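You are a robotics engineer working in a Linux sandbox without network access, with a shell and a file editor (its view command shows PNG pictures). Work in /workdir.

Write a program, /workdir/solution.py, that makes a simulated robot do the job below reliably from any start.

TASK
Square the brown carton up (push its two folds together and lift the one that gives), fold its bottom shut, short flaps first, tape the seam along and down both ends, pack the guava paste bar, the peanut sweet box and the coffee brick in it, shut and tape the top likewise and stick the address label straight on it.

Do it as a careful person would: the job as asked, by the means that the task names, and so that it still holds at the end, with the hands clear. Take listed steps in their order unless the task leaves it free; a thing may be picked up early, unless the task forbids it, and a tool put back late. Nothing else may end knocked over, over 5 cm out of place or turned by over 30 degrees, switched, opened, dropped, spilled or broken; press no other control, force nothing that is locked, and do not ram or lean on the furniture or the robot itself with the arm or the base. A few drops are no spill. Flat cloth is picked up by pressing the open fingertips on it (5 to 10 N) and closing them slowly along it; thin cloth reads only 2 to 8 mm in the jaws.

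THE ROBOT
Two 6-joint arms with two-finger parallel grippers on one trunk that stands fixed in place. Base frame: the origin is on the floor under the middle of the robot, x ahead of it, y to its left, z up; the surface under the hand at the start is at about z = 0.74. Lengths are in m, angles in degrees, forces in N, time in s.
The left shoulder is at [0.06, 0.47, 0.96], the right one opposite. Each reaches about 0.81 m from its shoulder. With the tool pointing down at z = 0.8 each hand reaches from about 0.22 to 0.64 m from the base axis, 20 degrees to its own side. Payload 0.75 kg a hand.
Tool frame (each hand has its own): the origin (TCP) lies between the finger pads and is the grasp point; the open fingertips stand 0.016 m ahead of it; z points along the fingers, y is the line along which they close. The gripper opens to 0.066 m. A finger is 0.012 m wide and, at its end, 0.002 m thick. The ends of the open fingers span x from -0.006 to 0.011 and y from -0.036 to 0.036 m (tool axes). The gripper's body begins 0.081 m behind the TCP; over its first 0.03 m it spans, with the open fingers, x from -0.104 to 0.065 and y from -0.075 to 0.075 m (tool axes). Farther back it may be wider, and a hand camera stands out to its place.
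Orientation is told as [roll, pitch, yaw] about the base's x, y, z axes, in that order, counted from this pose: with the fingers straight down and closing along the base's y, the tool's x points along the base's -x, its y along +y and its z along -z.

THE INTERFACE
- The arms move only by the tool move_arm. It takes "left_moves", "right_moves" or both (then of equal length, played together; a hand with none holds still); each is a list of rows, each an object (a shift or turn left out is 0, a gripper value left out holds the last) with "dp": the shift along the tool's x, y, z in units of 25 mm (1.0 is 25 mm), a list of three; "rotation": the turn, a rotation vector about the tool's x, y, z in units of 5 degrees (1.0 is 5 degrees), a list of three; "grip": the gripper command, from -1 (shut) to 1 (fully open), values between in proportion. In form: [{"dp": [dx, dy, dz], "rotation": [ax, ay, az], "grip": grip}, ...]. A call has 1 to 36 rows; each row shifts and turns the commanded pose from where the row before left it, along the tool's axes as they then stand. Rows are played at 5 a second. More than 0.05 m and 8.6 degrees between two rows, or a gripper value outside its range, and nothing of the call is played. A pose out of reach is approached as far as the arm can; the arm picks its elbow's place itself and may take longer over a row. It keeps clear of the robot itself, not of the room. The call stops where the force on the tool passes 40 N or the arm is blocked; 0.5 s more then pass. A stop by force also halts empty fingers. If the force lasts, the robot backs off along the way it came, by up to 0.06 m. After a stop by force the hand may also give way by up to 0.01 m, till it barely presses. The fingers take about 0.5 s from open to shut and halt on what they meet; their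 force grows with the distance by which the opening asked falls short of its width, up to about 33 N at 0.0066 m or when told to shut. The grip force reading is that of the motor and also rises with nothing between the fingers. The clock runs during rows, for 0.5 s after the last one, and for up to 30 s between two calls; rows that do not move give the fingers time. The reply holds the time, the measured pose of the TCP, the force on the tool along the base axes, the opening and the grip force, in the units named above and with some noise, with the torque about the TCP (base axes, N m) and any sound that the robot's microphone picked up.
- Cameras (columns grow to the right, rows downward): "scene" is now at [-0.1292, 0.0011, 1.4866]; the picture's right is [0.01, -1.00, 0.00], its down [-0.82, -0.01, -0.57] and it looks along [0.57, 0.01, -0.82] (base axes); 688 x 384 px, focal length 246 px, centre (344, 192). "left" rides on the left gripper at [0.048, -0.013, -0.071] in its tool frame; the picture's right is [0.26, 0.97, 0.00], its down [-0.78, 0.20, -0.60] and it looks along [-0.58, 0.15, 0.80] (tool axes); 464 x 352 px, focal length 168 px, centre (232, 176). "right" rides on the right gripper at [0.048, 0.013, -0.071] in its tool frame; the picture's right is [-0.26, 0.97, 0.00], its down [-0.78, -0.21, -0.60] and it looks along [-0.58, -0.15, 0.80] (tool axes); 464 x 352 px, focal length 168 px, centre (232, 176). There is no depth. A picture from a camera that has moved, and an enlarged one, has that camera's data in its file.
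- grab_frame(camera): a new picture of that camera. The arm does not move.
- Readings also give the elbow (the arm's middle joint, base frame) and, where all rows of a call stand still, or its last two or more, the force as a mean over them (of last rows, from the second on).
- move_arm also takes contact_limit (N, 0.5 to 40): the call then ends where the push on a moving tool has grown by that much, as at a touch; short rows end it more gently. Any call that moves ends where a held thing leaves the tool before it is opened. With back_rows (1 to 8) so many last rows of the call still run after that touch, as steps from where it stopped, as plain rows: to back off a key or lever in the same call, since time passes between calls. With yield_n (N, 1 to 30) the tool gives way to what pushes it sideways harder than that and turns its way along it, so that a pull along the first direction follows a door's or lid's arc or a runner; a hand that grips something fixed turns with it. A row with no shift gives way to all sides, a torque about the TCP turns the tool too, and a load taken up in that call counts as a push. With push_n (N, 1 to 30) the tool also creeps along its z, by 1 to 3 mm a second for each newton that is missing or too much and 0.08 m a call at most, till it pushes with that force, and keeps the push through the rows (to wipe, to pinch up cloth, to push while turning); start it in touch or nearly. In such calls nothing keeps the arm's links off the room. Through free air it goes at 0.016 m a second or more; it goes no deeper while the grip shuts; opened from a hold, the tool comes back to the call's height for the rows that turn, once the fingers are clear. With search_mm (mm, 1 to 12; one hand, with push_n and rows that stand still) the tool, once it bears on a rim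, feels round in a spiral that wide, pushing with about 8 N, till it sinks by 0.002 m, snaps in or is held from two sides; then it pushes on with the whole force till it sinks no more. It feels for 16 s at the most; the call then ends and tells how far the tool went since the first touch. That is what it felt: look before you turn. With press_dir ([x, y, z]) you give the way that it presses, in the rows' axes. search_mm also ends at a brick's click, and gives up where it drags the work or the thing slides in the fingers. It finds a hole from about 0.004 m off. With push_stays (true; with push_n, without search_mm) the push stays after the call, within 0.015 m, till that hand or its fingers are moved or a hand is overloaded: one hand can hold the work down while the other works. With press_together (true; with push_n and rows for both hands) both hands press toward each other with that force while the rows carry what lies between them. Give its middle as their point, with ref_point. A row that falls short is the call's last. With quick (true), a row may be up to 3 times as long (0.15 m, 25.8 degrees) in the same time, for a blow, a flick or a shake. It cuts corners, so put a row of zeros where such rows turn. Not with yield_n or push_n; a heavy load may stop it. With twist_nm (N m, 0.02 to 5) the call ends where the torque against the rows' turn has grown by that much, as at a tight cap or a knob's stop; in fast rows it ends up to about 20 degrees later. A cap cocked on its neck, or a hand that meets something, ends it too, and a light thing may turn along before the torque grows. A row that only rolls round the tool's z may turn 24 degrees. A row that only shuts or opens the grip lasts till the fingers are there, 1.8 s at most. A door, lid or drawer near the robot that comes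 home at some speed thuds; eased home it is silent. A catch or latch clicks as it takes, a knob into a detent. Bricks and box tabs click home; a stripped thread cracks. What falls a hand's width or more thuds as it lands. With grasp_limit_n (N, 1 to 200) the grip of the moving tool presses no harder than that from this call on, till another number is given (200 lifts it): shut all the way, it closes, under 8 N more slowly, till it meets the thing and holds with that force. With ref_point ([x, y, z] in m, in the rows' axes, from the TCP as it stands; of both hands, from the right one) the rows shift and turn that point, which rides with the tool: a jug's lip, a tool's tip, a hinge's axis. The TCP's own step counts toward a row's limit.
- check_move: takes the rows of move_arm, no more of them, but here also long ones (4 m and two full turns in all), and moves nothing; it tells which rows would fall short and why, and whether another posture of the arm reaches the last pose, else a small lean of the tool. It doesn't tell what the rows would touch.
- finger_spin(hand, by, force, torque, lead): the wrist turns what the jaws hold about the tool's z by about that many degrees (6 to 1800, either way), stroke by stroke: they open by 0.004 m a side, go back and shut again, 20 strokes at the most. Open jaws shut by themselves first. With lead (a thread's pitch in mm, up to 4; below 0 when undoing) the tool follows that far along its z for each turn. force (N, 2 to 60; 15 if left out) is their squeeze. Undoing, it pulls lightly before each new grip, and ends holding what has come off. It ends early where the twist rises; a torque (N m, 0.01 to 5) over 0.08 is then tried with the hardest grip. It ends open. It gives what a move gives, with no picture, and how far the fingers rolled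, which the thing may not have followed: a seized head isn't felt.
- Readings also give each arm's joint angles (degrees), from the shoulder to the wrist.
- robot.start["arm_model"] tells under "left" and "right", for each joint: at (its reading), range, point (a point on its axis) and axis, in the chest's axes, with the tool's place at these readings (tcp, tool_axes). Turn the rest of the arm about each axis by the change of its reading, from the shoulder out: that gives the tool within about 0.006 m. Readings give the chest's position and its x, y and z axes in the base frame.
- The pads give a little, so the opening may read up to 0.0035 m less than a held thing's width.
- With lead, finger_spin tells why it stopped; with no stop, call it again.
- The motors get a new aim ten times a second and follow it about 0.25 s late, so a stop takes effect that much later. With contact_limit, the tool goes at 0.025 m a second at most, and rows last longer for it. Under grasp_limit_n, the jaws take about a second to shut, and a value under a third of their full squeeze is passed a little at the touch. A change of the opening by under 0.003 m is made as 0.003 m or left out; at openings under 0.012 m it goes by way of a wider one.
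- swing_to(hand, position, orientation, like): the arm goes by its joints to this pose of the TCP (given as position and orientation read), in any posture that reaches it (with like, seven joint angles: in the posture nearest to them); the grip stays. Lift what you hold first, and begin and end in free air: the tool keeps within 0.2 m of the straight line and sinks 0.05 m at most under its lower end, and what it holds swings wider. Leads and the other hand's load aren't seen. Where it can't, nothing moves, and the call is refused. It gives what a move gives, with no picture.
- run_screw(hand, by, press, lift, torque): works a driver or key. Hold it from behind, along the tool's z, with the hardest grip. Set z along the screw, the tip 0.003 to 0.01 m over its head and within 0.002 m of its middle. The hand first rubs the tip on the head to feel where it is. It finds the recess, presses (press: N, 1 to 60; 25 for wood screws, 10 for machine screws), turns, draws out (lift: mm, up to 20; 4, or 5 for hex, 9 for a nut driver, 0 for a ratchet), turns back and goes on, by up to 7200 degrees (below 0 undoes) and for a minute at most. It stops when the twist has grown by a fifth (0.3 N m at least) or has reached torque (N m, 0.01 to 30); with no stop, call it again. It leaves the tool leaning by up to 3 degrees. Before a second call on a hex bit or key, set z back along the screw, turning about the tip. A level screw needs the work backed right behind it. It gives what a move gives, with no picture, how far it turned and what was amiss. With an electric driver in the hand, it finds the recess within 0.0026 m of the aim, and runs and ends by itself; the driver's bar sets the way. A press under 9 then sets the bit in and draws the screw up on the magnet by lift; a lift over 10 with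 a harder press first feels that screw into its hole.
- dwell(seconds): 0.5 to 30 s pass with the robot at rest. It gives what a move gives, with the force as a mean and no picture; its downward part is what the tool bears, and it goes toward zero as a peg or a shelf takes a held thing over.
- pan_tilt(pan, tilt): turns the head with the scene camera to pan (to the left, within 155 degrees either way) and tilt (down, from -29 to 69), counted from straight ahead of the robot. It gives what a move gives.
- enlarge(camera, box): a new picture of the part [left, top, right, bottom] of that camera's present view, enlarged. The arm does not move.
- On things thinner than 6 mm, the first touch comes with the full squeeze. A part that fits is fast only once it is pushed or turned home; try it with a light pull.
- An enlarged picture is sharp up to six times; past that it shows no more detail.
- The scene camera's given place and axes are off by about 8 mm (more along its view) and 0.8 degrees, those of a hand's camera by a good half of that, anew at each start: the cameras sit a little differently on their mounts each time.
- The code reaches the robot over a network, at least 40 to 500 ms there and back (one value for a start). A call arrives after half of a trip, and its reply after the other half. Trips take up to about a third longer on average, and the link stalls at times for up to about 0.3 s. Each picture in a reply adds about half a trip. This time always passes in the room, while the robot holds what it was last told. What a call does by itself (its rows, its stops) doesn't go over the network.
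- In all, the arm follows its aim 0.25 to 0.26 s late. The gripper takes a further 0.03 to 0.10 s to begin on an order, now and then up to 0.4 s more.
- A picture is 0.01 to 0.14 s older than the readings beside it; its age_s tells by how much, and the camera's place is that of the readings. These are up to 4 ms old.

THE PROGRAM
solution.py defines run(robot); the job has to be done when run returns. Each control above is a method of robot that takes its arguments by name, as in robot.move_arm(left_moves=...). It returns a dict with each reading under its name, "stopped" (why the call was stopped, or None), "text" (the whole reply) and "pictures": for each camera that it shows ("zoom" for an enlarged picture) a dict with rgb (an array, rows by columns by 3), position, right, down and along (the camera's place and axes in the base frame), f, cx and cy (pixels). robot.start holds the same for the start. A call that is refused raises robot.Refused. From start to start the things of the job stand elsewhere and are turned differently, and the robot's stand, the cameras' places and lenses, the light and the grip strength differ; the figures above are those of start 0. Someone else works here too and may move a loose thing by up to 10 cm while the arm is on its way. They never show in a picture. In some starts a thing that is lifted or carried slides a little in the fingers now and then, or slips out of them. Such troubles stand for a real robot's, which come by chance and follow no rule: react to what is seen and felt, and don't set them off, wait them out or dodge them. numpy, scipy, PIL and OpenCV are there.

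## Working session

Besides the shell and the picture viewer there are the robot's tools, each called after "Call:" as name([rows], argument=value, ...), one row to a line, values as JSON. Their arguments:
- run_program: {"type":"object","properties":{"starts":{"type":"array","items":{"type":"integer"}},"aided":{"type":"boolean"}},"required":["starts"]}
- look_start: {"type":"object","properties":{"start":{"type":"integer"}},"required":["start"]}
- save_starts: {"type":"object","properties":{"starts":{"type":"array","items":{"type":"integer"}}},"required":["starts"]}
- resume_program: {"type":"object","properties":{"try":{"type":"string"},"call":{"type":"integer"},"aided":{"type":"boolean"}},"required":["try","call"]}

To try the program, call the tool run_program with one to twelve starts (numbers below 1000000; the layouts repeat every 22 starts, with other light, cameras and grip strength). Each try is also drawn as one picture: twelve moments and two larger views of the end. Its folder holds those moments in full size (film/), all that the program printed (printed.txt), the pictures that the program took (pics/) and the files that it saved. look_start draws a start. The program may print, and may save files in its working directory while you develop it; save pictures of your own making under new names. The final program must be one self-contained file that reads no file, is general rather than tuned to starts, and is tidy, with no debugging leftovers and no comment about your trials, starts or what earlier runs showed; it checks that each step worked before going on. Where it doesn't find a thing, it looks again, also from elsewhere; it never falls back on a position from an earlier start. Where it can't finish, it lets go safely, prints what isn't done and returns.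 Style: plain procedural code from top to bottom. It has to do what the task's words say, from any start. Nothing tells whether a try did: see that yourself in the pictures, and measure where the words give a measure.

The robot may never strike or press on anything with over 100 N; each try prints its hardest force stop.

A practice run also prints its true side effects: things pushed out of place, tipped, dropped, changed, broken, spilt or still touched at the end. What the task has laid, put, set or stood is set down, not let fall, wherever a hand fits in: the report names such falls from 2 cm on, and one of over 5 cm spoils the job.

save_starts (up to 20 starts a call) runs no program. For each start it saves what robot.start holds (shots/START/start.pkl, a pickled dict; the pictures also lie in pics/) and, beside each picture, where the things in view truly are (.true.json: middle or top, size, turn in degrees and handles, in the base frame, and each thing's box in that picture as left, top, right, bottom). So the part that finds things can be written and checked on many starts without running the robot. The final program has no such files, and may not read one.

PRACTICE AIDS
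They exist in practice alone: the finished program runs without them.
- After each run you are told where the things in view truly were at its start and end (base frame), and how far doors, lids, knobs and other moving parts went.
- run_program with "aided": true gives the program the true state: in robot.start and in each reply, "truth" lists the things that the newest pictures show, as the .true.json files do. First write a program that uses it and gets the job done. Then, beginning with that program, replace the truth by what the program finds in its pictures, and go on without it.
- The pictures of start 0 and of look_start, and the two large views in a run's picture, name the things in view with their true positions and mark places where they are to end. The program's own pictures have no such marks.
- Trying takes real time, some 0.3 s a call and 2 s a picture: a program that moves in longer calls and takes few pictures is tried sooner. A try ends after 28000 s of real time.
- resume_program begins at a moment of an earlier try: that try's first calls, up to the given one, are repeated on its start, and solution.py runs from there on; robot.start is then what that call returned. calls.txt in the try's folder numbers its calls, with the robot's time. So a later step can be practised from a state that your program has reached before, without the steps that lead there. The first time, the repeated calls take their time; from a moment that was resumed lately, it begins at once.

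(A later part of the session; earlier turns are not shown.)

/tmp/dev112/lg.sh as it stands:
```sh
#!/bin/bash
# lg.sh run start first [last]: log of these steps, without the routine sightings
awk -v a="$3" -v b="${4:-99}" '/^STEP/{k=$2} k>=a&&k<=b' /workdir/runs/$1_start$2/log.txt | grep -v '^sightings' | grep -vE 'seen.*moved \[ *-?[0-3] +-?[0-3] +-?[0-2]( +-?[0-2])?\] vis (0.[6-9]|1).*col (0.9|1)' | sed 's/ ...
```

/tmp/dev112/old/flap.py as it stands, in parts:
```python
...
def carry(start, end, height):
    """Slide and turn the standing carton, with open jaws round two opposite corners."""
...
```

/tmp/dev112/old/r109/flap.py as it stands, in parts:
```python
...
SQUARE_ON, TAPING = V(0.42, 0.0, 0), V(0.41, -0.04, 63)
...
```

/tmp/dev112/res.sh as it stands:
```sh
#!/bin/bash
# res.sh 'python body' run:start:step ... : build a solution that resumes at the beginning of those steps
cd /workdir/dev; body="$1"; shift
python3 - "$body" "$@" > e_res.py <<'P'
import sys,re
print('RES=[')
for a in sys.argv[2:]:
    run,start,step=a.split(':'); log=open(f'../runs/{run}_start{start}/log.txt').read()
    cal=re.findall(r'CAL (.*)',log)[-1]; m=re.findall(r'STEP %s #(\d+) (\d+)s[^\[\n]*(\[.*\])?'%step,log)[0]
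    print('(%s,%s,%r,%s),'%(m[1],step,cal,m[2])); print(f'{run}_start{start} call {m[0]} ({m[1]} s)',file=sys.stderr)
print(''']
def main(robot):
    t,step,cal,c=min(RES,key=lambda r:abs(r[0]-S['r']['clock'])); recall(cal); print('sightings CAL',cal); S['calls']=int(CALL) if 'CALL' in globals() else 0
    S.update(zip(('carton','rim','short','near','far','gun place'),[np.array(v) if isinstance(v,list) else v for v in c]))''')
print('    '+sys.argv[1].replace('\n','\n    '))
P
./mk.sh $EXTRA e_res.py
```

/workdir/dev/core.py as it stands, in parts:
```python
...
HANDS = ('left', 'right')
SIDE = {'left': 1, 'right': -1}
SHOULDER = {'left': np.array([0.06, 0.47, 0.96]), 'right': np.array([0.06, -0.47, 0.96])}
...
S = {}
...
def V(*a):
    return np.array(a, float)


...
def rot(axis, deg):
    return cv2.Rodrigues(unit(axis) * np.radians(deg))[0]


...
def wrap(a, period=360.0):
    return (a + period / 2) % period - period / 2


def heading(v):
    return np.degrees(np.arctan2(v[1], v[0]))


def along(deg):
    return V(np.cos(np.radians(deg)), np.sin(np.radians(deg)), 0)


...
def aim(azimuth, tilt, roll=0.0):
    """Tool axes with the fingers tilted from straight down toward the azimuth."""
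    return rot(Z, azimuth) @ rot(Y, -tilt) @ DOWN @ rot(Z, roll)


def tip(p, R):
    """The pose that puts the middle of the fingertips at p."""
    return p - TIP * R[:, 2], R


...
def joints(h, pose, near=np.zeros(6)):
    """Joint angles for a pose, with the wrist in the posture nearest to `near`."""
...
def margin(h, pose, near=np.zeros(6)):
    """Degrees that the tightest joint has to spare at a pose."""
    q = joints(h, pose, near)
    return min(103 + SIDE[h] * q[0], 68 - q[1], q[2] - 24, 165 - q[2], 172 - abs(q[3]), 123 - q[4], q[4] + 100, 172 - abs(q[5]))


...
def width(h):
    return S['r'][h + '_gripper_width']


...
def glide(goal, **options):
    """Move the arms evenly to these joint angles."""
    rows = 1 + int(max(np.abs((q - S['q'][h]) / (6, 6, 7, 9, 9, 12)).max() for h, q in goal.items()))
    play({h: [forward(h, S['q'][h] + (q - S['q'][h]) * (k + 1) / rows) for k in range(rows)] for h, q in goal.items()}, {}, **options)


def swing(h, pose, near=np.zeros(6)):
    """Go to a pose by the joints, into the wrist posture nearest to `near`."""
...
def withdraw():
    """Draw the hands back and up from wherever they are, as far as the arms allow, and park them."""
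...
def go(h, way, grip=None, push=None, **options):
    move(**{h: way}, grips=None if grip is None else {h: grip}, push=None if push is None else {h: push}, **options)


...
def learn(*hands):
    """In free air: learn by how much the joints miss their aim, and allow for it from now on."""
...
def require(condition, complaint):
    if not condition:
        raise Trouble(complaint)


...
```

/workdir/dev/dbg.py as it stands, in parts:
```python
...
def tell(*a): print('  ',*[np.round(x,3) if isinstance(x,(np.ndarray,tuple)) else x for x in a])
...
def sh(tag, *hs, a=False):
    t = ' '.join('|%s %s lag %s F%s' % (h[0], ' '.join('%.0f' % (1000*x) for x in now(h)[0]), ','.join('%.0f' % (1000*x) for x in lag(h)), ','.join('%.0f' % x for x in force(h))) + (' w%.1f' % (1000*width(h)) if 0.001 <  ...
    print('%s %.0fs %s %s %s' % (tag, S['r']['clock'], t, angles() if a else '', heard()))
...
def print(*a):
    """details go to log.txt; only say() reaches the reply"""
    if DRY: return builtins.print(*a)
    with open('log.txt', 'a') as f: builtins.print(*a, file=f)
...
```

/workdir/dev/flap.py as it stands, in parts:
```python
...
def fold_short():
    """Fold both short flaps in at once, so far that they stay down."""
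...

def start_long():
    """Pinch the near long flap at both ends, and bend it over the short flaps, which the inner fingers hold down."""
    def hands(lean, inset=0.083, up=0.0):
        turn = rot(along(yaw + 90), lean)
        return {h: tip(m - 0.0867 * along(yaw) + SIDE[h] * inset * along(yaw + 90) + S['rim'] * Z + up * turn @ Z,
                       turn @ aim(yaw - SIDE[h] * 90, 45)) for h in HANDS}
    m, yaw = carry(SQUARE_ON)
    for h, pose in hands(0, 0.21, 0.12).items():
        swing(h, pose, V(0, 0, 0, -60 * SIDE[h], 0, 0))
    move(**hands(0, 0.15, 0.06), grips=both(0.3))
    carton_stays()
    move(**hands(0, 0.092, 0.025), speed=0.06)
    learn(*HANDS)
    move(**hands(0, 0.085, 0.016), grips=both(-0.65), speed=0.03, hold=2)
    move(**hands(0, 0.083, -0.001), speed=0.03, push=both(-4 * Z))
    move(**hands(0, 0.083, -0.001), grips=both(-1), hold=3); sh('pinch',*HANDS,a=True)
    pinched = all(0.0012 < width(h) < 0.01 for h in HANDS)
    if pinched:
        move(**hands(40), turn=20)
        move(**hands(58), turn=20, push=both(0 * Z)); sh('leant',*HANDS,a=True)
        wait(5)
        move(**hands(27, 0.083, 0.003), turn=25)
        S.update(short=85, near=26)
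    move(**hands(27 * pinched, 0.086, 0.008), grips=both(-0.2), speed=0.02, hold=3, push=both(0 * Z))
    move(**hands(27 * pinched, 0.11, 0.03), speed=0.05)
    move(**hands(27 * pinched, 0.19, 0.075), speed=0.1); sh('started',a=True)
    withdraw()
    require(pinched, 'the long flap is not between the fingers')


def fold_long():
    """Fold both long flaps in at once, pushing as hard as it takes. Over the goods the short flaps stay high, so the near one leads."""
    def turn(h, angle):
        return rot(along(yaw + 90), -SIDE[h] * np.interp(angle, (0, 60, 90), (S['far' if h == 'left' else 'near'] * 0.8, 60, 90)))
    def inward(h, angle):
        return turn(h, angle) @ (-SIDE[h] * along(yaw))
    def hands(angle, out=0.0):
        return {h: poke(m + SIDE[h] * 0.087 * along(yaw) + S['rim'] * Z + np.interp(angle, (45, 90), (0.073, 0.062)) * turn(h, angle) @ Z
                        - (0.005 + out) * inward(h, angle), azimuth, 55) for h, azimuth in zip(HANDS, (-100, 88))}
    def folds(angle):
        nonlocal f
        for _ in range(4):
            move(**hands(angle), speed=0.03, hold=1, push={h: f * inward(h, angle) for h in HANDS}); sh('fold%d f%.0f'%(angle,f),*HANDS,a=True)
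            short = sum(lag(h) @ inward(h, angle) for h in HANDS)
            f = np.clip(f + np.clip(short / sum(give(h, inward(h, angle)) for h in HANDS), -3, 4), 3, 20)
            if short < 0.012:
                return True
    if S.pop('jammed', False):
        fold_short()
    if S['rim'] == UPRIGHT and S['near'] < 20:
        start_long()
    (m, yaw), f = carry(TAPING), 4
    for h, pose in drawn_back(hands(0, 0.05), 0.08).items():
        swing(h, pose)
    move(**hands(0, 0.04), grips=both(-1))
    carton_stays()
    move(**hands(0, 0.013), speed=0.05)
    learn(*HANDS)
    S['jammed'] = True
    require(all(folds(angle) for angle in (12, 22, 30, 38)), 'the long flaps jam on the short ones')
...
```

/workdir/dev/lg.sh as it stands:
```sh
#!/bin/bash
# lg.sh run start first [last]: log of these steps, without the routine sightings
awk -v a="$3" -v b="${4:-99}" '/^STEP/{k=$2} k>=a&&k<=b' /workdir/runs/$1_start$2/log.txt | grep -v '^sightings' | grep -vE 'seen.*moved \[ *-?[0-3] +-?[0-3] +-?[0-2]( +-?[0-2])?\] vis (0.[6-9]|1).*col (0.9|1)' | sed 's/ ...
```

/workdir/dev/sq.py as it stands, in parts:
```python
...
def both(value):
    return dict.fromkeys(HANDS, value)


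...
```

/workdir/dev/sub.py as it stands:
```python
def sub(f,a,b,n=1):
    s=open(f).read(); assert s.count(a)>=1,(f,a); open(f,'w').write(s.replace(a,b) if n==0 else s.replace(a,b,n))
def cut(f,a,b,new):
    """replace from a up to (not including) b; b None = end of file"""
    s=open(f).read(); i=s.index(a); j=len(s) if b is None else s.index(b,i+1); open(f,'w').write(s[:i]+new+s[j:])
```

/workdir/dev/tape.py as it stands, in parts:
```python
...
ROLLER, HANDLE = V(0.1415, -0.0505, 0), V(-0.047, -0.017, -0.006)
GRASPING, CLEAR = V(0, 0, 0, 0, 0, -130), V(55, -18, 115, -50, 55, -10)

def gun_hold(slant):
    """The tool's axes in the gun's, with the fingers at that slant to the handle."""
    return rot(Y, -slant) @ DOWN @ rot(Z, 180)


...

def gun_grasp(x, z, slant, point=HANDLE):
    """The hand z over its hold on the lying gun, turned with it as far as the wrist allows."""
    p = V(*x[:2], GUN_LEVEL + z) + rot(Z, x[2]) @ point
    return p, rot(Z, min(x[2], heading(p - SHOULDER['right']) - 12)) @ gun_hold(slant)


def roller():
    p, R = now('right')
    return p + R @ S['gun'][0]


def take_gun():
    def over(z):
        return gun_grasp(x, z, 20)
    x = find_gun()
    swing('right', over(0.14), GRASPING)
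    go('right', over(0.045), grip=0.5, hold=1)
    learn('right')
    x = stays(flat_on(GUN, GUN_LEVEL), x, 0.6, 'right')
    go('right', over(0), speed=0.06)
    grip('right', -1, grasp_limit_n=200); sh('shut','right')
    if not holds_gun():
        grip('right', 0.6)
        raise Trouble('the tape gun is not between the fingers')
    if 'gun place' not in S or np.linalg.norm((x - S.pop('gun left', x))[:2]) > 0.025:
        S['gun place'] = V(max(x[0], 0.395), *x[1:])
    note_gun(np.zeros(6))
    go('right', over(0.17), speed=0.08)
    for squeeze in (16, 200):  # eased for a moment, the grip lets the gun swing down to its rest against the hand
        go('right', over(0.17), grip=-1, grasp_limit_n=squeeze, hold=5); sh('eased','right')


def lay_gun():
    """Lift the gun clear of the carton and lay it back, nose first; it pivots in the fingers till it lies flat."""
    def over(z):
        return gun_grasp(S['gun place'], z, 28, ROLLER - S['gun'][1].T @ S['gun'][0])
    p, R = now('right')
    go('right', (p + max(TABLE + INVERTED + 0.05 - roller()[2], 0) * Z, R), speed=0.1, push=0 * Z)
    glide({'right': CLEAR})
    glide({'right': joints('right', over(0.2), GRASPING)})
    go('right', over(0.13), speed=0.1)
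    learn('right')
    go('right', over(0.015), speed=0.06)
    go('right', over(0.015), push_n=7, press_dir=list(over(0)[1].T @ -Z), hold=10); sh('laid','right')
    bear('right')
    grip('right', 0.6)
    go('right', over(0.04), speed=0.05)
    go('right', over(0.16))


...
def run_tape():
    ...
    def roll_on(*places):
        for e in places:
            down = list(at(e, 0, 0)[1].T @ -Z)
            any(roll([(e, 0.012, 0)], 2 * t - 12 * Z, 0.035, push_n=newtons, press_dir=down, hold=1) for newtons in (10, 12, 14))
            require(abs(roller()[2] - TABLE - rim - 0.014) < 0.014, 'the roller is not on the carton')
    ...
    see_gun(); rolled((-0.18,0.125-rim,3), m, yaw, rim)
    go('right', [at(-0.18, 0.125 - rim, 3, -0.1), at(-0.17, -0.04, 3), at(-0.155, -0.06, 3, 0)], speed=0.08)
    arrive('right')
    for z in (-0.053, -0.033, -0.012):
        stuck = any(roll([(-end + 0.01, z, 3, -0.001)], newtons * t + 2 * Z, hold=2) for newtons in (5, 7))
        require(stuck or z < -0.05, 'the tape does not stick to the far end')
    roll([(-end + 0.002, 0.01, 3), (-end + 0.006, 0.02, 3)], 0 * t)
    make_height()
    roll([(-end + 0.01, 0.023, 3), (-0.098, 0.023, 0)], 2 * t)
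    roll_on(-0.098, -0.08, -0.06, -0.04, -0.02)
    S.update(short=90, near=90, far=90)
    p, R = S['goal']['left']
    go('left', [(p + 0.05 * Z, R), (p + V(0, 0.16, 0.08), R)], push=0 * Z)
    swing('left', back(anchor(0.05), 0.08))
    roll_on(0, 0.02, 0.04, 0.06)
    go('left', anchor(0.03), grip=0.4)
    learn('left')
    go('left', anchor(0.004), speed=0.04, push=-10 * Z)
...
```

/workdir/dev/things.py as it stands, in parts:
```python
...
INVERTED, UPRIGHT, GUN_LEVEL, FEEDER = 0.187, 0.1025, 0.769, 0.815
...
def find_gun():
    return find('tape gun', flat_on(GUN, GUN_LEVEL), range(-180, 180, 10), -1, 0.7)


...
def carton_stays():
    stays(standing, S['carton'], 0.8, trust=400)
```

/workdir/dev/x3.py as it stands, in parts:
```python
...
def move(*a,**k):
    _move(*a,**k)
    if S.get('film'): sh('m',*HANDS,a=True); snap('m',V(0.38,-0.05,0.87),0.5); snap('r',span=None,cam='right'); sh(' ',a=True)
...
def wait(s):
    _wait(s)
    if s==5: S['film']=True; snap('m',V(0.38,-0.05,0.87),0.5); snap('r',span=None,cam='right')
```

```bash
cd /workdir/dev; python3 - <<'E'
from sub import *
cut('tape.py','def gun_grasp(','def roller','''def gun_grasp(x, z, slant, point=HANDLE):
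    """The hand z over its hold on the lying gun, turned with it as far as the wrist allows."""
    p = V(*x[:2], GUN_LEVEL + z) + rot(Z, x[2]) @ point
    out = heading(p - SHOULDER['right'])
    turn = wrap(x[2] - out)
    return p, rot(Z, out + (min(turn, -12) if turn < 6 else max(turn, 12))) @ gun_hold(slant)


''')
sub('tape.py','''        return gun_grasp(x, z, 20)
    x = find_gun()
    swing('right', over(0.14), GRASPING)''','''        return gun_grasp(x, z, slant)
    x = find_gun()
    slant = max(range(20, -21, -10), key=lambda a: min(0, *(margin('right', gun_grasp(x, z, a)) for z in (0, 0.17)))); tell('slant', slant)
    swing('right', over(0.14))''')
sub('tape.py','''hold=5); sh('eased','right')
''','''hold=5); sh('eased','right')
    if abs(wrap(x[2] - S['gun place'][2])) > 25:
        go('right', over(0.26), speed=0.08)
        glide({'right': joints('right', gun_grasp(S['gun place'], 0.26, 20))})
''')
sub('tape.py',"over(0.2), GRASPING)","over(0.2))")
sub('tape.py',"GRASPING, CLEAR = V(0, 0, 0, 0, 0, -130), V(55, -18, 115, -50, 55, -10)","CLEAR = V(55, -18, 115, -50, 55, -10)")
E
cat > k74.py <<'E'
exec(open('/workdir/dev/off.py').read()); exec(open('tape.py').read())
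for x in ((.449,-.276,2),(.514,-.317,12),(.434,-.256,-5),(.56,-.304,4),(.485,-.266,-11),(.395,-.27,10),(.666,-.314,124),(.5,-.3,60),(.5,-.3,170),(.55,-.3,-120)):
    x=V(*x); print(x,[round(min(margin('right', gun_grasp(x, z, a)) for z in (0, 0.17))) for a in range(20,-21,-10)],joints('right',gun_grasp(x,0,20)),joints('right',gun_grasp(x,0.2,28)))
E
python3 k74.py; for s in 48 53; do W=150 ./lg.sh 125 $s 5 5 | grep -E 'roll|tape|gun \[' | head -27 | sed 's/ roll //; s/HEARD //' | awk '{printf "%s | ", $0}'; echo; done
```

```text
[ 0.45 -0.28  2.  ] [31, 22, 17, 12, 9] [  32.24   23.54  126.59  -39.11   15.85 -113.25] [  34.67   -5.73  120.33  -21.66   43.37 -134.38]
[ 0.51 -0.32 12.  ] [10, 6, 4, 2, 1] [  19.34   27.79  117.46  -17.72   16.05 -149.52] [  20.4     0.8   112.69  -11.13   39.9  -157.84]
[ 0.43 -0.26 -5.  ] [40, 36, 29, 21, 16] [ 38.81  24.19 125.18 -41.63  20.88 -98.27] [  42.04   -3.92  118.3   -27.07   49.02 -117.99]
[ 0.56 -0.3   4.  ] [12, 8, 6, 4, 3] [  20.06   33.28  105.87  -14.5    22.21 -151.4 ] [  21.11    9.04  101.91  -11.75   42.72 -156.11]
[  0.48  -0.27 -11.  ] [39, 37, 31, 23, 19] [  34.16   28.78  115.35  -34.33   25.47 -104.96] [  37.08    3.59  109.18  -26.76   50.89 -117.84]
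[ 0.4  -0.27 10.  ] [26, 18, 13, 8, 5] [  36.04   18.91  136.8   -54.65   10.61 -101.16] [  38.56  -14.6   129.41  -19.65   41.87 -139.44]
[  0.67  -0.31 124.  ] [-9, -9, -8, -9, -9] [ 5.82 77.29 15.68 17.66 96.47 62.37] [  3.99  62.15  15.68  26.55 114.56  68.54]
[ 0.5 -0.3 60. ] [36, 34, 32, 27, 22] [  8.81  32.16 108.23  31.55  30.62 102.71] [  5.87   8.99 101.97  27.65  55.06 112.61]
[  0.5  -0.3 170. ] [-1, 14, 20, 25, 28] [16.67 63.29 44.24  8.83 90.49 25.35] [ 15.59  59.97  15.68  15.12 128.98  32.57]
[   0.55   -0.3  -120.  ] [-8, 6, 15, 20, 24] [ 27.58  72.6   25.35 -10.7   98.97 -32.51] [ 28.84  60.45  15.68 -17.71 126.99 -38.97]
 gun [ 5.758 -0.928 -0.68 -1.358 -0.141 0.085] [0.871 0.883 0.126] | -180,-62,3 at -177,-195,-68 F 1,-1,-2 w21.8  | -126,-53,3 at -120,3,-49 F -10,12,-3 w22.1 rip | -126,-33,3 at -117,4,-23 F -0,-10,-10 w22.1 rip | -126,-12,3 at -116,5,-2 F 1,-12,-9 w22.1 rip | -130,20,3 at -129,5,26 F 5,-10,-9 w21.8  | -98,23,0 at -81,7,21 F -8,17,4 w21.8  | -98,12,0 at -85,7,14 F -5,9,10 w21.8 rip | -80,12,0 at -77,3,13 F -6,9,10 w21.8  | -80,12,0 at -77,4,13 F -4,8,11 w21.8  | -80,12,0 at -78,5,13 F -4,9,11 w21.8  | -60,12,0 at -63,3,13 F -4,8,12 w21.8 rip | -40,12,0 at -41,3,13 F -4,8,10 w21.8 rip | -20,12,0 at -21,3,13 F -5,8,12 w21.8 rip | 0,12,0 at 1,4,12 F -4,8,11 w21.8 rip | 20,12,0 at 20,3,13 F -2,7,10 w21.8 rip | 40,12,0 at 42,4,12 F -3,7,10 w21.8 rip | 60,12,0 at 63,4,12 F -2,6,11 w21.8 rip | 80,12,0 at 79,4,12 F -2,8,11 w21.8 rip | 95,12,0 at 96,4,12 F -1,7,11 w21.8 rip | 112,12,0 at 112,4,12 F -2,7,9 w21.8 rip | 112,36,0 at 115,2,22 F -0,-11,-10 w21.8  | 148,-16,56 at 146,3,-13 F 2,0,5 w21.8 rip | 146,-26,56 at 147,4,-15 F 9,4,5 w21.8  | 130,-28,56 at 144,6,-12 F 15,6,2 w21.8  | 130,-28,56 at 130,6,-10 F 16,7,1 w21.8  | 130,-50,56 at 127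,11,-19 F 9,-0,9 w22.1  | 
 gun [ 5.142 0.078 1.395 -0.705 -1.639 0.436] [0.848 0.911 0.074] | -180,-62,3 at -177,-191,-73 F 0,-1,-2 w21.7  | -126,-53,3 at -117,2,-50 F -9,9,-4 w22.6  | -126,-53,3 at -106,5,-48 F -12,11,-4 w23.6  | -126,-33,3 at -106,7,-19 F 2,-7,-7 w23.6 rip | -126,-12,3 at -107,6,-3 F 2,-13,-11 w23.6 rip | -130,20,3 at -127,3,25 F 8,-13,-12 w21.7  | -98,23,0 at -76,10,24 F -6,14,2 w21.7  | -98,12,0 at -81,11,21 F -2,6,10 w21.7 snap, rip | -80,12,0 at -70,10,20 F -4,6,13 w22.0 rip | -60,12,0 at -57,8,20 F -4,8,14 w22.0 rip | -40,12,0 at -38,8,20 F -5,7,14 w22.0 rip | -20,12,0 at -17,7,20 F -5,7,14 w22.0 rip | 0,12,0 at 5,7,20 F -3,6,13 w22.0 rip | 20,12,0 at 26,7,20 F -4,7,14 w22.0 rip | 40,12,0 at 46,7,20 F -3,8,14 w22.0 rip | 60,12,0 at 68,7,20 F -2,6,12 w22.0 rip | 80,12,0 at 85,7,20 F -2,-1,8 w21.7 rip | 95,12,0 at 98,8,20 F -2,5,13 w21.7  | 95,12,0 at 98,8,20 F -2,8,16 w21.7  | 95,12,0 at 98,9,20 F -2,7,16 w21.7  | 109,12,0 at 113,8,20 F -3,7,16 w21.7 rip | 109,36,0 at 119,0,21 F -0,-10,-10 w21.7  | 148,-16,56 at 154,5,-25 F 3,3,-2 w21.7  | 146,-26,56 at 146,5,-28 F 8,9,-3 w21.7  | 130,-28,56 at 140,7,-28 F 14,9,-3 w22.3 rip | 130,-50,56 at 135,7,-48 F 7,1,1 w22.9 rip | 
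```

```bash
cd /workdir/dev; cat > tp.py <<'E'
import re,glob,sys
keys=sys.argv[2].split()
for f in sorted(sum((glob.glob(f'../runs/{r}_start*/log.txt') for r in sys.argv[1].split()),[])):
    row=None
    for l in open(f):
        m=re.match(r'\s+roll (\S+) at (\S+) F (\S+) w(\S+) (.*)',l)
        if m and m[1].startswith('-180'):
            if row: print(row)
            row=f[8:11]+'/'+f.split('start')[1].split('/')[0]+('b' if int(m[1].split(',')[1])<0 else 't')
        elif m and any(re.fullmatch(k,m[1]) for k in keys): row+=' '+m[2]+('*' if 'rip' in m[5] else '')+('!' if 'snap' in m[5] else '')
        elif l.startswith('TROUBLE') and row and 'tape' in l: row+=' TROUBLE'
    if row: print(row)
E
python3 tp.py "125" "-130,20,3 -98,23,0 -98,12,0"; echo;  python3 tp.py "122 125" "1\d\d,36,0 148,-16,56 146,-26,56 130,-28,56 130,-50,56"
```

```text
125/41b -127,4,27 -79,7,19 -82,7,13*
125/41t -129,5,25* -81,6,18 -84,11,12*
125/43b -130,2,28* -81,10,22 -86,7,10*
125/43t -127,2,22 -78,6,23 -85,6,11*
125/44b -128,4,28* -79,7,19 -83,8,12*
125/44t -129,5,30* -78,7,21 -83,13,19*
125/45b -127,3,24* -78,9,23 -83,6,10*
125/46b -126,3,27 -78,10,21 -82,9,14*
125/46t -129,2,24 -79,5,21 -86,9,13*
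125/47b -126,5,27 -79,9,19 -84,10,16* TROUBLE TROUBLE TROUBLE TROUBLE TROUBLE
125/48b -129,5,26 -81,7,21 -85,7,14* TROUBLE
125/48b -129,5,26 -79,10,21 -84,11,16*
125/48t -127,4,21 -79,8,23 -85,12,14*
125/49b -127,4,26 -78,8,19 -82,8,13*
125/49t -128,5,25* -79,7,18 -84,11,13*
125/50b -128,5,28* -79,9,21 -83,9,14*
125/50t -127,4,25* -80,7,19 -85,12,13*
125/51b -128,5,28 -78,8,19 -81,11,17*
125/52b -126,9,25 -76,12,23 -80,13,15*
125/52t -124,6,23 -78,10,23 -84,13,15*
125/53b -127,3,25 -76,10,24 -81,11,21*! TROUBLE
125/53b -127,3,25* -79,8,22 -83,8,14* TROUBLE
125/53t -126,4,21 -80,8,24 -85,11,15*

122/12b 116,2,25 148,4,-26 145,5,-26 138,6,-22* 137,6,-40*
122/12t 120,4,27 149,4,-28 142,3,-31 137,7,-24* 136,8,-41*
122/15b TROUBLE
122/15b 118,-1,20 149,3,-30 146,3,-26 129,5,-21* 128,7,-37* TROUBLE
122/3b 119,0,17 148,4,-28 141,3,-33 133,7,-27* 130,7,-48*
122/3t 119,4,24 153,5,-35 146,5,-33 132,8,-23* 130,8,-41*
122/41b 117,1,22 145,2,-30 140,3,-27 131,5,-20* 130,6,-40*
122/41t 120,3,25 148,5,-27 142,5,-30 132,7,-25* 131,7,-44*
122/42b 120,1,16 151,4,-32 143,5,-27 131,6,-23* 130,7,-43*
122/42t 118,8,27 158,11,-30 149,10,-32 136,13,-23* 135,15,-41*
122/43b 116,1,15 150,6,-24 143,6,-32 135,7,-32* 133,8,-49*
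122/43t 118,4,21 151,11,-33 143,10,-30 131,11,-26* 130,13,-41*
122/5b TROUBLE
122/5b 118,4,23 152,5,-27 145,7,-29 139,10,-23* 136,10,-41*
122/5t 119,5,29 149,3,-28 145,4,-28 140,8,-24* 138,8,-41*
122/8b 118,3,22 145,2,-27 143,5,-28 139,6,-27* 136,7,-42*
122/8t 121,4,27 149,7,-26 145,8,-26 136,10,-23* 136,12,-41*
125/41b 117,1,20 151,3,-28 144,5,-26 135,5,-23* 134,7,-38*
125/41t 119,3,25 152,7,-26 144,9,-27 134,9,-23* 134,10,-41*
125/43b 117,4,16 150,7,-36 142,8,-30 133,9,-24* 131,10,-42*
125/43t 120,2,24 148,6,-31 141,6,-30 131,8,-25* 131,10,-42*
125/44b 118,1,20 149,3,-31 141,4,-26 135,6,-24* 133,6,-41*
125/44t 118,3,34 152,6,-22 146,5,-25 138,9,-21* 138,9,-42*!
125/45b 115,2,20 153,4,-32 143,6,-26 133,8,-21* 132,9,-40*
125/46b 118,1,22 151,5,-27 143,6,-26 136,7,-23* 135,10,-43*
125/46t 118,3,25 149,7,-27 142,7,-28 134,11,-23* 133,12,-40*
125/47b 117,3,24 153,6,-21 145,6,-27 128,8,-29* 128,9,-46 127,11,-46 TROUBLE TROUBLE TROUBLE TROUBLE TROUBLE
125/48b 115,2,22 146,3,-13* 147,4,-15 144,6,-12 130,6,-10 127,11,-19 126,12,-19 TROUBLE
125/48b 117,3,22 148,5,-28 147,6,-28 140,9,-22* 137,9,-39*
125/48t 120,7,26 151,8,-28 144,9,-29 137,10,-24* 136,14,-42*
125/49b 117,1,19 150,2,-29 144,3,-27 137,6,-27* 136,8,-45*
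125/49t 119,5,22 151,6,-29 145,8,-30 134,9,-24* 134,11,-41*
125/50b 117,4,21 153,5,-24 146,7,-28 137,8,-30* 137,10,-47*
125/50t 121,3,25 152,6,-29 145,5,-29 133,7,-25* 132,9,-40*
125/51b 117,6,29 152,6,-15 147,7,-24 141,8,-31* 139,9,-50*
125/52b 117,7,19 159,9,-31 152,9,-29 139,10,-27* 138,12,-42*
125/52t 117,4,25 156,5,-31 146,5,-31 138,8,-25* 137,9,-42*
125/53b 119,0,21 154,5,-25 146,5,-28 140,7,-28* 135,7,-48* TROUBLE
125/53b 117,1,19 151,4,-25 144,5,-27 135,6,-27* 133,6,-48* TROUBLE
125/53t 119,4,27 153,8,-26 146,7,-27 135,9,-25* 134,11,-42*
```

```bash
cd /workdir/dev; python3 - <<'E'
from sub import *
sub('tape.py',"""(-0.098, 0.023, 0)], 2 * t)
    roll_on(-0.098,""","""(-0.105, 0.022, 0)], 0 * t)
    roll_on(-0.1,""")
cut('flap.py','def start_long():','def fold_long','''def start_long(first):
    """Pinch the near long flap at both ends, and bend it on from its first lean over the short flaps, which the inner fingers hold down."""
    def hands(lean, inset=0.083, up=0.0):
        turn = rot(along(yaw + 90), lean)
        return {h: tip(m - 0.0867 * along(yaw) + SIDE[h] * inset * along(yaw + 90) + S['rim'] * Z + up * turn @ Z,
                       turn @ aim(yaw - SIDE[h] * 90, 45)) for h in HANDS}
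    m, yaw = carry(SQUARE_ON)
    for h, pose in hands(first, 0.21, 0.12).items():
        swing(h, pose, V(0, 0, 0, -60 * SIDE[h], 0, 0))
    move(**hands(first, 0.15, 0.06), grips=both(0.6))
    carton_stays()
    move(**hands(first, 0.092, 0.025), speed=0.06)
    learn(*HANDS)
    move(**hands(first, 0.085, 0.016), grips=both(-0.65), speed=0.03, hold=2)
    move(**hands(first, 0.083, -0.001), speed=0.03, push=both(-4 * Z))
    move(**hands(first, 0.083, -0.001), grips=both(-1), hold=3); sh('pinch',*HANDS,a=True)
    pinched, last = all(0.0012 < width(h) < 0.01 for h in HANDS), first
    if pinched:
        move(**hands(40), turn=20)
        move(**hands(58), turn=20, push=both(0 * Z)); sh('leant',*HANDS,a=True)
        wait(5)
        last = S['near'] = 26
        move(**hands(last, 0.083, 0.003), turn=25)
    move(**S['goal'], grips=both(-0.6), hold=3, push=both(0 * Z)); sh('eased',*HANDS,a=True)
    move(**hands(last, 0.088, 0.018), speed=0.025); sh('up',*HANDS,a=True)
    move(**hands(last, 0.11, 0.035), grips=both(0), speed=0.03); sh('out',*HANDS,a=True)
    move(**hands(last, 0.19, 0.075), speed=0.1); sh('started',a=True)
    withdraw()
    require(pinched, 'the long flap is not between the fingers')


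''')
sub('flap.py','''    if S.pop('jammed', False):
        fold_short()
    if S['rim'] == UPRIGHT and S['near'] < 20:
        start_long()
''','''    jammed = S.pop('jammed', False)
    if jammed or S['rim'] == UPRIGHT and S['near'] < 20:
        start_long(14 if jammed else 0)
''')
E
./res.sh "S['rim']=UPRIGHT+1e-9; do_steps(11,11)" 125:50:11
```

```text
125_start50 call 396 (573 s)
```

Call:
resume_program(try="125_start50", call=396, aided=true)

```text
start 50: the program ran to its end; ended at 1089 s after 361 calls; force stops 0; side effects: yd carton back top is still touched; yd carton front top is still touched; picture: runs/128_start50/film.png
truly, at the start (base frame, m): brown carton middle [0.461, 0.108, 0.742], turned -82.0 degrees; guava paste bar middle [0.322, 0.361, 0.759], turned 90.0 degrees; brown carton inside top [0.417, 0.102, 0.828], turned -82.0 degrees; peanut sweet box middle [0.41, 0.406, 0.759], turned 96.0 degrees; coffee brick middle [0.54, 0.374, 0.761], turned 62.0 degrees; address label middle [0.533, -0.461, 0.815], turned -83.0 degrees; brown carton back bottom flap middle [0.392, -0.073, 0.752], turned to 0.0 degrees (shut 90.0, open 0.0); brown carton back wall middle [0.485, -0.06, 0.752], turned to 178.0 degrees (shut 90.0, open 0.0); brown carton front bottom flap middle [0.368, 0.095, 0.742], turned to 0.0 degrees (shut 90.0, open 0.0); brown carton left bottom flap middle [0.367, 0.13, 0.749], turned to 0.0 degrees (shut 90.0, open 0.0); brown carton left wall middle [0.456, 0.143, 0.749], turned to 2.0 degrees (shut 90.0, open 0.0); brown carton back top flap middle [0.578, -0.047, 0.752], turned to 0.0 degrees (shut 90.0, open 0.0); red tape gun middle [0.485, -0.266, 0.769], turned -11.0 degrees; brown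 carton left top flap middle [0.545, 0.156, 0.749], turned to 0.0 degrees (shut 90.0, open 0.0); brown carton front top flap middle [0.554, 0.122, 0.742], turned to 0.0 degrees (shut 90.0, open 0.0)
truly, at the end (base frame, m): brown carton middle [0.453, 0.067, 0.792], turned -28.0 degrees; guava paste bar middle [0.506, -0.027, 0.766], turned 62.0 degrees; coffee brick middle [0.428, 0.005, 0.765], turned 62.0 degrees; address label middle [0.533, -0.461, 0.815], turned -83.0 degrees; brown carton back top flap middle [0.376, -0.08, 0.886], turned to 9.8 degrees (shut 90.0, open 0.0); brown carton front top flap middle [0.451, 0.063, 0.886], turned to 5.8 degrees (shut 90.0, open 0.0); brown carton back wall middle [0.372, -0.086, 0.792], turned to 90.1 degrees (shut 90.0, open 0.0); brown carton right top flap middle [0.484, -0.047, 0.85], turned to 75.9 degrees (shut 90.0, open 0.0); brown carton left top flap middle [0.342, 0.028, 0.85], turned to 75.7 degrees (shut 90.0, open 0.0); brown carton right wall middle [0.521, -0.067, 0.792], turned to 89.9 degrees (shut 90.0, open 0.0); brown carton right bottom flap middle [0.482, -0.046, 0.745], turned to 89.8 degrees (shut 90.0, open 0.0); brown carton left wall middle [0.305, 0.047, 0.792], turned to 89.9 degrees (shut 90.0, open 0.0); red tape gun middle [0.494, -0.272, 0.769], turned -13.0 degrees; leaflet middle [0.777, -0.048, 0.873], turned -94.0 degrees; label feeder middle [0.559, -0.458, 0.777], turned -83.0 degrees
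truly, parts that move: brown carton back bottom flap turns from 90 (shut) to 0 (open) degrees: 0 at the start, 0 to 90 on the way, 90 at the end; brown carton back wall turns from 90 (shut) to 0 (open) degrees: 178 at the start, 89.1 to 178 on the way, 90.1 at the end; brown carton front bottom flap turns from 90 (shut) to 0 (open) degrees: 0 at the start, 0 to 90.1 on the way, 90.1 at the end; brown carton left bottom flap turns from 90 (shut) to 0 (open) degrees: 0 at the start, 0 to 89.8 on the way, 89.8 at the end; brown carton left wall turns from 90 (shut) to 0 (open) degrees: 2 at the start, 2 to 90.9 on the way, 89.9 at the end; brown carton back top flap turns from 90 (shut) to 0 (open) degrees: 0 at the start, -0.3 to 53.2 on the way, 9.8 at the end; brown carton left top flap turns from 90 (shut) to 0 (open) degrees: 0 at the start, 0 to 109.3 on the way, 75.7 at the end; brown carton front top flap turns from 90 (shut) to 0 (open) degrees: 0 at the start, -1.2 to 11.3 on the way, 5.8 at the end
TROUBLE #28 616s a move was cut short (stopped in row 2 (left hand): the arm was blocked (hand on something outside)) | fold_long:1118 <genexpr>:1118 folds:1102
TROUBLE #120 744s the carton does not go where it should | fold_long:1109 start_long:1065 carry:986
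TROUBLE #149 785s a move was cut short (stopped in row 2 (left hand): the arm was blocked (hand on something outside)) | fold_long:1118 <genexpr>:1118 folds:1102
TROUBLE #238 910s the carton does not go where it should | fold_long:1109 start_long:1065 carry:986
TROUBLE #267 951s a move was cut short (stopped in row 2 (left hand): the arm was blocked (hand on something outside)) | fold_long:1118 <genexpr>:1118 folds:1102
ABORT step 11 Trouble('a move was cut short (stopped in row 2 (left hand): the arm was blocked (hand on something outside))') fold_long:1118 <genexpr>:1118 folds:1102
```

```bash
cd /workdir/dev; W=180 ./lg.sh 128 50 11 | sed -E 's/F[-0-9,]+//g'
```

```text
STEP 11 #0 573s folding the top long flaps [[0.4285824580242615, 0.0030584090680043966, -2.618346237510886], 0.102500001, 80, 0, 0, [0.49156766357889586, -0.2739681455027844, -12.9
carried 590s |l 341 81 832 lag -0,-1,-1  |r 479 -166 832 lag -5,6,1  ltf=78 rtf=77 br[452, 35, 792] -30.0 
fold12 f4 611s |l 455 45 926 lag -6,-3,-2  |r 371 -119 921 lag 0,2,3  btf=8 ftf=8 ltf=78 rtf=77 br[446, 44, 792] -30.0 
fold22 f6 612s |l 462 44 924 lag -19,-13,-3  |r 376 -111 918 lag 1,4,3  btf=11 ftf=11 ltf=78 rtf=77 br[450, 49, 792] -31.0 
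fold22 f10 613s |l 462 44 924 lag -19,-13,-3  |r 377 -110 918 lag 1,4,3  btf=12 ftf=11 ltf=78 rtf=77 br[450, 49, 792] -31.0 
fold22 f14 614s |l 462 44 924 lag -19,-13,-3  |r 377 -110 918 lag 1,3,3  btf=12 ftf=11 ltf=78 rtf=77 br[451, 49, 792] -31.0 
 stop: row 2 (left hand): the arm was blocked (hand on something outside)
TROUBLE #28 616s a move was cut short (stopped in row 2 (left hand): the arm was blocked (hand on something outside)) | fold_long:1118 <genexpr>:1118 folds:1102
at 616s |l 468 48 925 lag 0,0,0  |r 376 -110 917 lag 0,0,0  
 seen brown5 scene [416 -22 58] moved [ 7 16 -3] vis 0.90 col 0.97 spilt 0.05
carried 640s |l 494 130 828 lag -5,-6,3  |r 351 -123 833 lag 1,1,-1  ltf=77 rtf=77 br[504, 17, 792] -82.0 
 seen brown5 scene [425 2 6] moved [5 2 6] vis 0.95 col 0.99 spilt 0.05
carried 665s |l 491 127 831 lag -2,-3,-0  |r 352 -123 833 lag -0,1,-1  ltf=77 rtf=77 br[502, 14, 792] -83.0 
 seen brown5 scene [425 2 6] moved [5 2 6] vis 0.95 col 0.99 spilt 0.05
carried 688s |l 489 126 827 lag 0,-2,4  |r 352 -124 833 lag 0,1,-1  ltf=77 rtf=77 br[502, 14, 792] -83.0 
 seen brown5 scene [425 2 6] moved [5 2 6] vis 0.95 col 0.99 spilt 0.05
carried 711s |l 490 126 830 lag -1,-2,1  |r 352 -124 833 lag 0,1,0  ltf=77 rtf=77 br[502, 14, 792] -83.0 
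 seen brown5 scene [424 2 6] moved [4 2 6] vis 0.95 col 0.99 spilt 0.05
carried 734s |l 491 126 830 lag -2,-2,1  |r 351 -124 832 lag 1,1,1  ltf=77 rtf=77 br[502, 13, 792] -83.0 
TROUBLE #120 744s the carton does not go where it should | fold_long:1109 start_long:1065 carry:986
at 744s |l 386 528 1097 lag 0,-0,2  |r 386 -528 1097 lag -0,0,2  
 seen brown5 scene [425 1 6] moved [5 1 6] vis 0.95 col 0.99 spilt 0.05
carried 760s |l 338 79 833 lag 2,1,-2  |r 479 -163 831 lag -5,4,2  ltf=77 rtf=77 br[444, 39, 792] -28.0 
fold12 f4 780s |l 447 42 924 lag -3,-0,-0  |r 375 -124 922 lag -2,3,1  btf=11 ftf=8 ltf=77 rtf=77 br[439, 41, 792] -27.0 
fold22 f5 781s |l 456 44 922 lag -18,-14,-1  |r 384 -119 916 lag -5,10,5  btf=11 ftf=10 ltf=78 rtf=77 br[443, 48, 792] -26.0 
fold22 f9 782s |l 458 44 922 lag -19,-13,-1  |r 384 -119 916 lag -6,9,5  btf=11 ftf=11 ltf=78 rtf=77 br[443, 49, 792] -27.0 
fold22 f13 783s |l 458 43 922 lag -19,-13,-2  |r 384 -119 916 lag -6,9,5  btf=12 ftf=11 ltf=78 rtf=77 br[444, 49, 792] -27.0 
 stop: row 2 (left hand): the arm was blocked (hand on something outside)
TROUBLE #149 785s a move was cut short (stopped in row 2 (left hand): the arm was blocked (hand on something outside)) | fold_long:1118 <genexpr>:1118 folds:1102
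at 785s |l 464 47 923 lag 0,0,0  |r 385 -119 916 lag 0,0,0  
 seen brown5 scene [416 -26 63] moved [ 8 14 0] vis 0.87 col 0.96 spilt 0.05
carried 810s |l 491 127 829 lag -2,-3,2  |r 353 -125 835 lag -1,3,-2  ltf=78 rtf=77 br[508, 16, 792] -82.0 
 seen brown5 scene [429 2 6] moved [9 2 6] vis 0.95 col 0.99 spilt 0.07
carried 834s |l 491 126 830 lag -2,-2,1  |r 353 -124 834 lag -1,1,-1  ltf=78 rtf=77 br[506, 14, 792] -83.0 
 seen brown5 scene [429 2 6] moved [9 2 6] vis 0.95 col 0.99 spilt 0.06
carried 856s |l 488 126 827 lag 1,-2,3  |r 353 -124 834 lag -1,2,-1  ltf=78 rtf=77 br[506, 14, 792] -83.0 
 seen brown5 scene [429 2 6] moved [9 2 6] vis 0.95 col 0.99 spilt 0.06
carried 880s |l 490 126 829 lag -1,-2,2  |r 351 -124 833 lag 1,2,0  ltf=78 rtf=77 br[506, 14, 792] -83.0 
 seen brown5 scene [429 2 6] moved [9 2 6] vis 0.95 col 0.99 spilt 0.06
carried 901s |l 489 126 830 lag -0,-2,0  |r 353 -123 834 lag -2,1,-1  ltf=77 rtf=77 br[506, 14, 792] -83.0 
TROUBLE #238 910s the carton does not go where it should | fold_long:1109 start_long:1065 carry:986
at 910s |l 386 528 1097 lag -0,-1,1  |r 387 -527 1097 lag -1,-0,2  
 seen brown5 scene [428 1 6] moved [8 1 6] vis 0.95 col 0.99 spilt 0.06
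carried 926s |l 344 83 833 lag -4,-3,-2  |r 477 -164 831 lag -3,4,2  ltf=77 rtf=77 br[450, 39, 792] -30.0 
 seen brown5 scene [404 -38 64] moved [-6 2 1] vis 0.86 col 0.96 spilt 0.03
fold12 f4 946s |l 442 44 924 lag -1,-1,-0  |r 370 -122 924 lag -0,2,0  btf=11 ftf=9 ltf=77 rtf=77 br[436, 42, 792] -26.0 
fold22 f5 947s |l 451 46 921 lag -16,-13,-0  |r 378 -117 918 lag -3,9,3  btf=11 ftf=11 ltf=78 rtf=77 br[440, 49, 792] -27.0 
fold22 f9 948s |l 452 46 921 lag -17,-13,-0  |r 379 -117 918 lag -4,9,3  btf=11 ftf=11 ltf=78 rtf=77 br[440, 50, 792] -27.0 
fold22 f13 949s |l 452 45 920 lag -17,-13,1  |r 379 -117 917 lag -4,9,4  btf=12 ftf=11 ltf=78 rtf=77 br[440, 50, 792] -27.0 
 stop: row 2 (left hand): the arm was blocked (hand on something outside)
TROUBLE #267 951s a move was cut short (stopped in row 2 (left hand): the arm was blocked (hand on something outside)) | fold_long:1118 <genexpr>:1118 folds:1102
at 951s |l 458 49 921 lag 0,0,0  |r 380 -117 917 lag 0,0,0  
 seen brown5 scene [409 -29 63] moved [ 5 9 -1] vis 0.87 col 0.96 spilt 0.04
carried 976s |l 493 129 829 lag -4,-5,2  |r 350 -122 835 lag 2,-1,-2  ltf=77 rtf=77 br[512, 17, 792] -83.0 
 seen brown5 scene [435 4 6] moved [15 4 6] vis 0.95 col 0.99 spilt 0.08
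carried 1000s |l 491 126 830 lag -2,-2,1  |r 351 -124 833 lag 1,1,-0  ltf=77 rtf=77 br[512, 14, 792] -84.0 
 seen brown5 scene [435 3 6] moved [15 3 6] vis 0.95 col 0.99 spilt 0.09
pinch 1022s |l 343 90 853 lag -2,-2,-1  w4.7 |r 361 -101 852 lag -1,1,0  w5.0 btf=8 ltf=100 rtf=103 br[517, 15, 792] -84.0 
leant 1026s |l 357 91 856 lag -8,-2,-8  w2.5 |r 374 -99 856 lag -7,1,-8  w2.5 btf=53 ltf=109 rtf=109 br[518, 15, 792] -84.0 
eased 1035s |l 347 89 862 lag -2,-1,-7  w13.2 |r 366 -99 862 lag -2,0,-7  w13.2 btf=26 ltf=88 rtf=88 br[521, 15, 792] -84.0 
up 1037s |l 349 94 864 lag 2,0,5  w13.8 |r 371 -102 868 lag 0,-1,0  w13.5 btf=26 ltf=84 rtf=84 br[522, 16, 792] -85.0 
out 1038s |l 353 118 877 lag 3,-2,7  w33.0 |r 381 -123 884 lag -1,-2,-0  w33.5 btf=23 ltf=85 rtf=84 br[524, 29, 792] -90.0 
started 1040s btf=15 ltf=84 rtf=80 br[514, 110, 791] -90.0 
 seen brown5 scene [ 818 -120 -135] moved [ 383 -122 -141] vis 0.19 col 0.89 spilt 0.39
 seen brown5 scene [375 304 -8 2] moved [-22 -14 2 2] vis 0.94 col 0.97 spilt 0.03
carried 1067s |l 341 80 831 lag -0,-0,-0  |r 476 -161 834 lag -2,1,-2  btf=9 ltf=75 rtf=76 in[408, -31, 748] -24.0 HEARD thud
 seen brown5 scene [416 -34 65] moved [6 6 2] vis 0.87 col 0.95 spilt 0.08
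fold12 f4 1086s |l 468 62 926 lag -18,-14,-2  |r 394 -104 915 lag -2,6,3  btf=10 ftf=10 ltf=75 rtf=76 in[413, -10, 748] -28.0 
fold12 f8 1087s |l 469 61 926 lag -19,-13,-2  |r 395 -104 914 lag -3,6,4  btf=10 ftf=10 ltf=75 rtf=76 in[413, -10, 748] -28.0 
fold12 f12 1088s |l 470 61 927 lag -20,-12,-4  |r 395 -104 913 lag -3,6,5  btf=10 ftf=10 ltf=76 rtf=76 in[413, -10, 748] -28.0 
 stop: row 2 (left hand): the arm was blocked (hand on something outside)
ABORT step 11 Trouble('a move was cut short (stopped in row 2 (left hand): the arm was blocked (hand on something outside))') fold_long:1118 <genexpr>:1118 folds:1102
```

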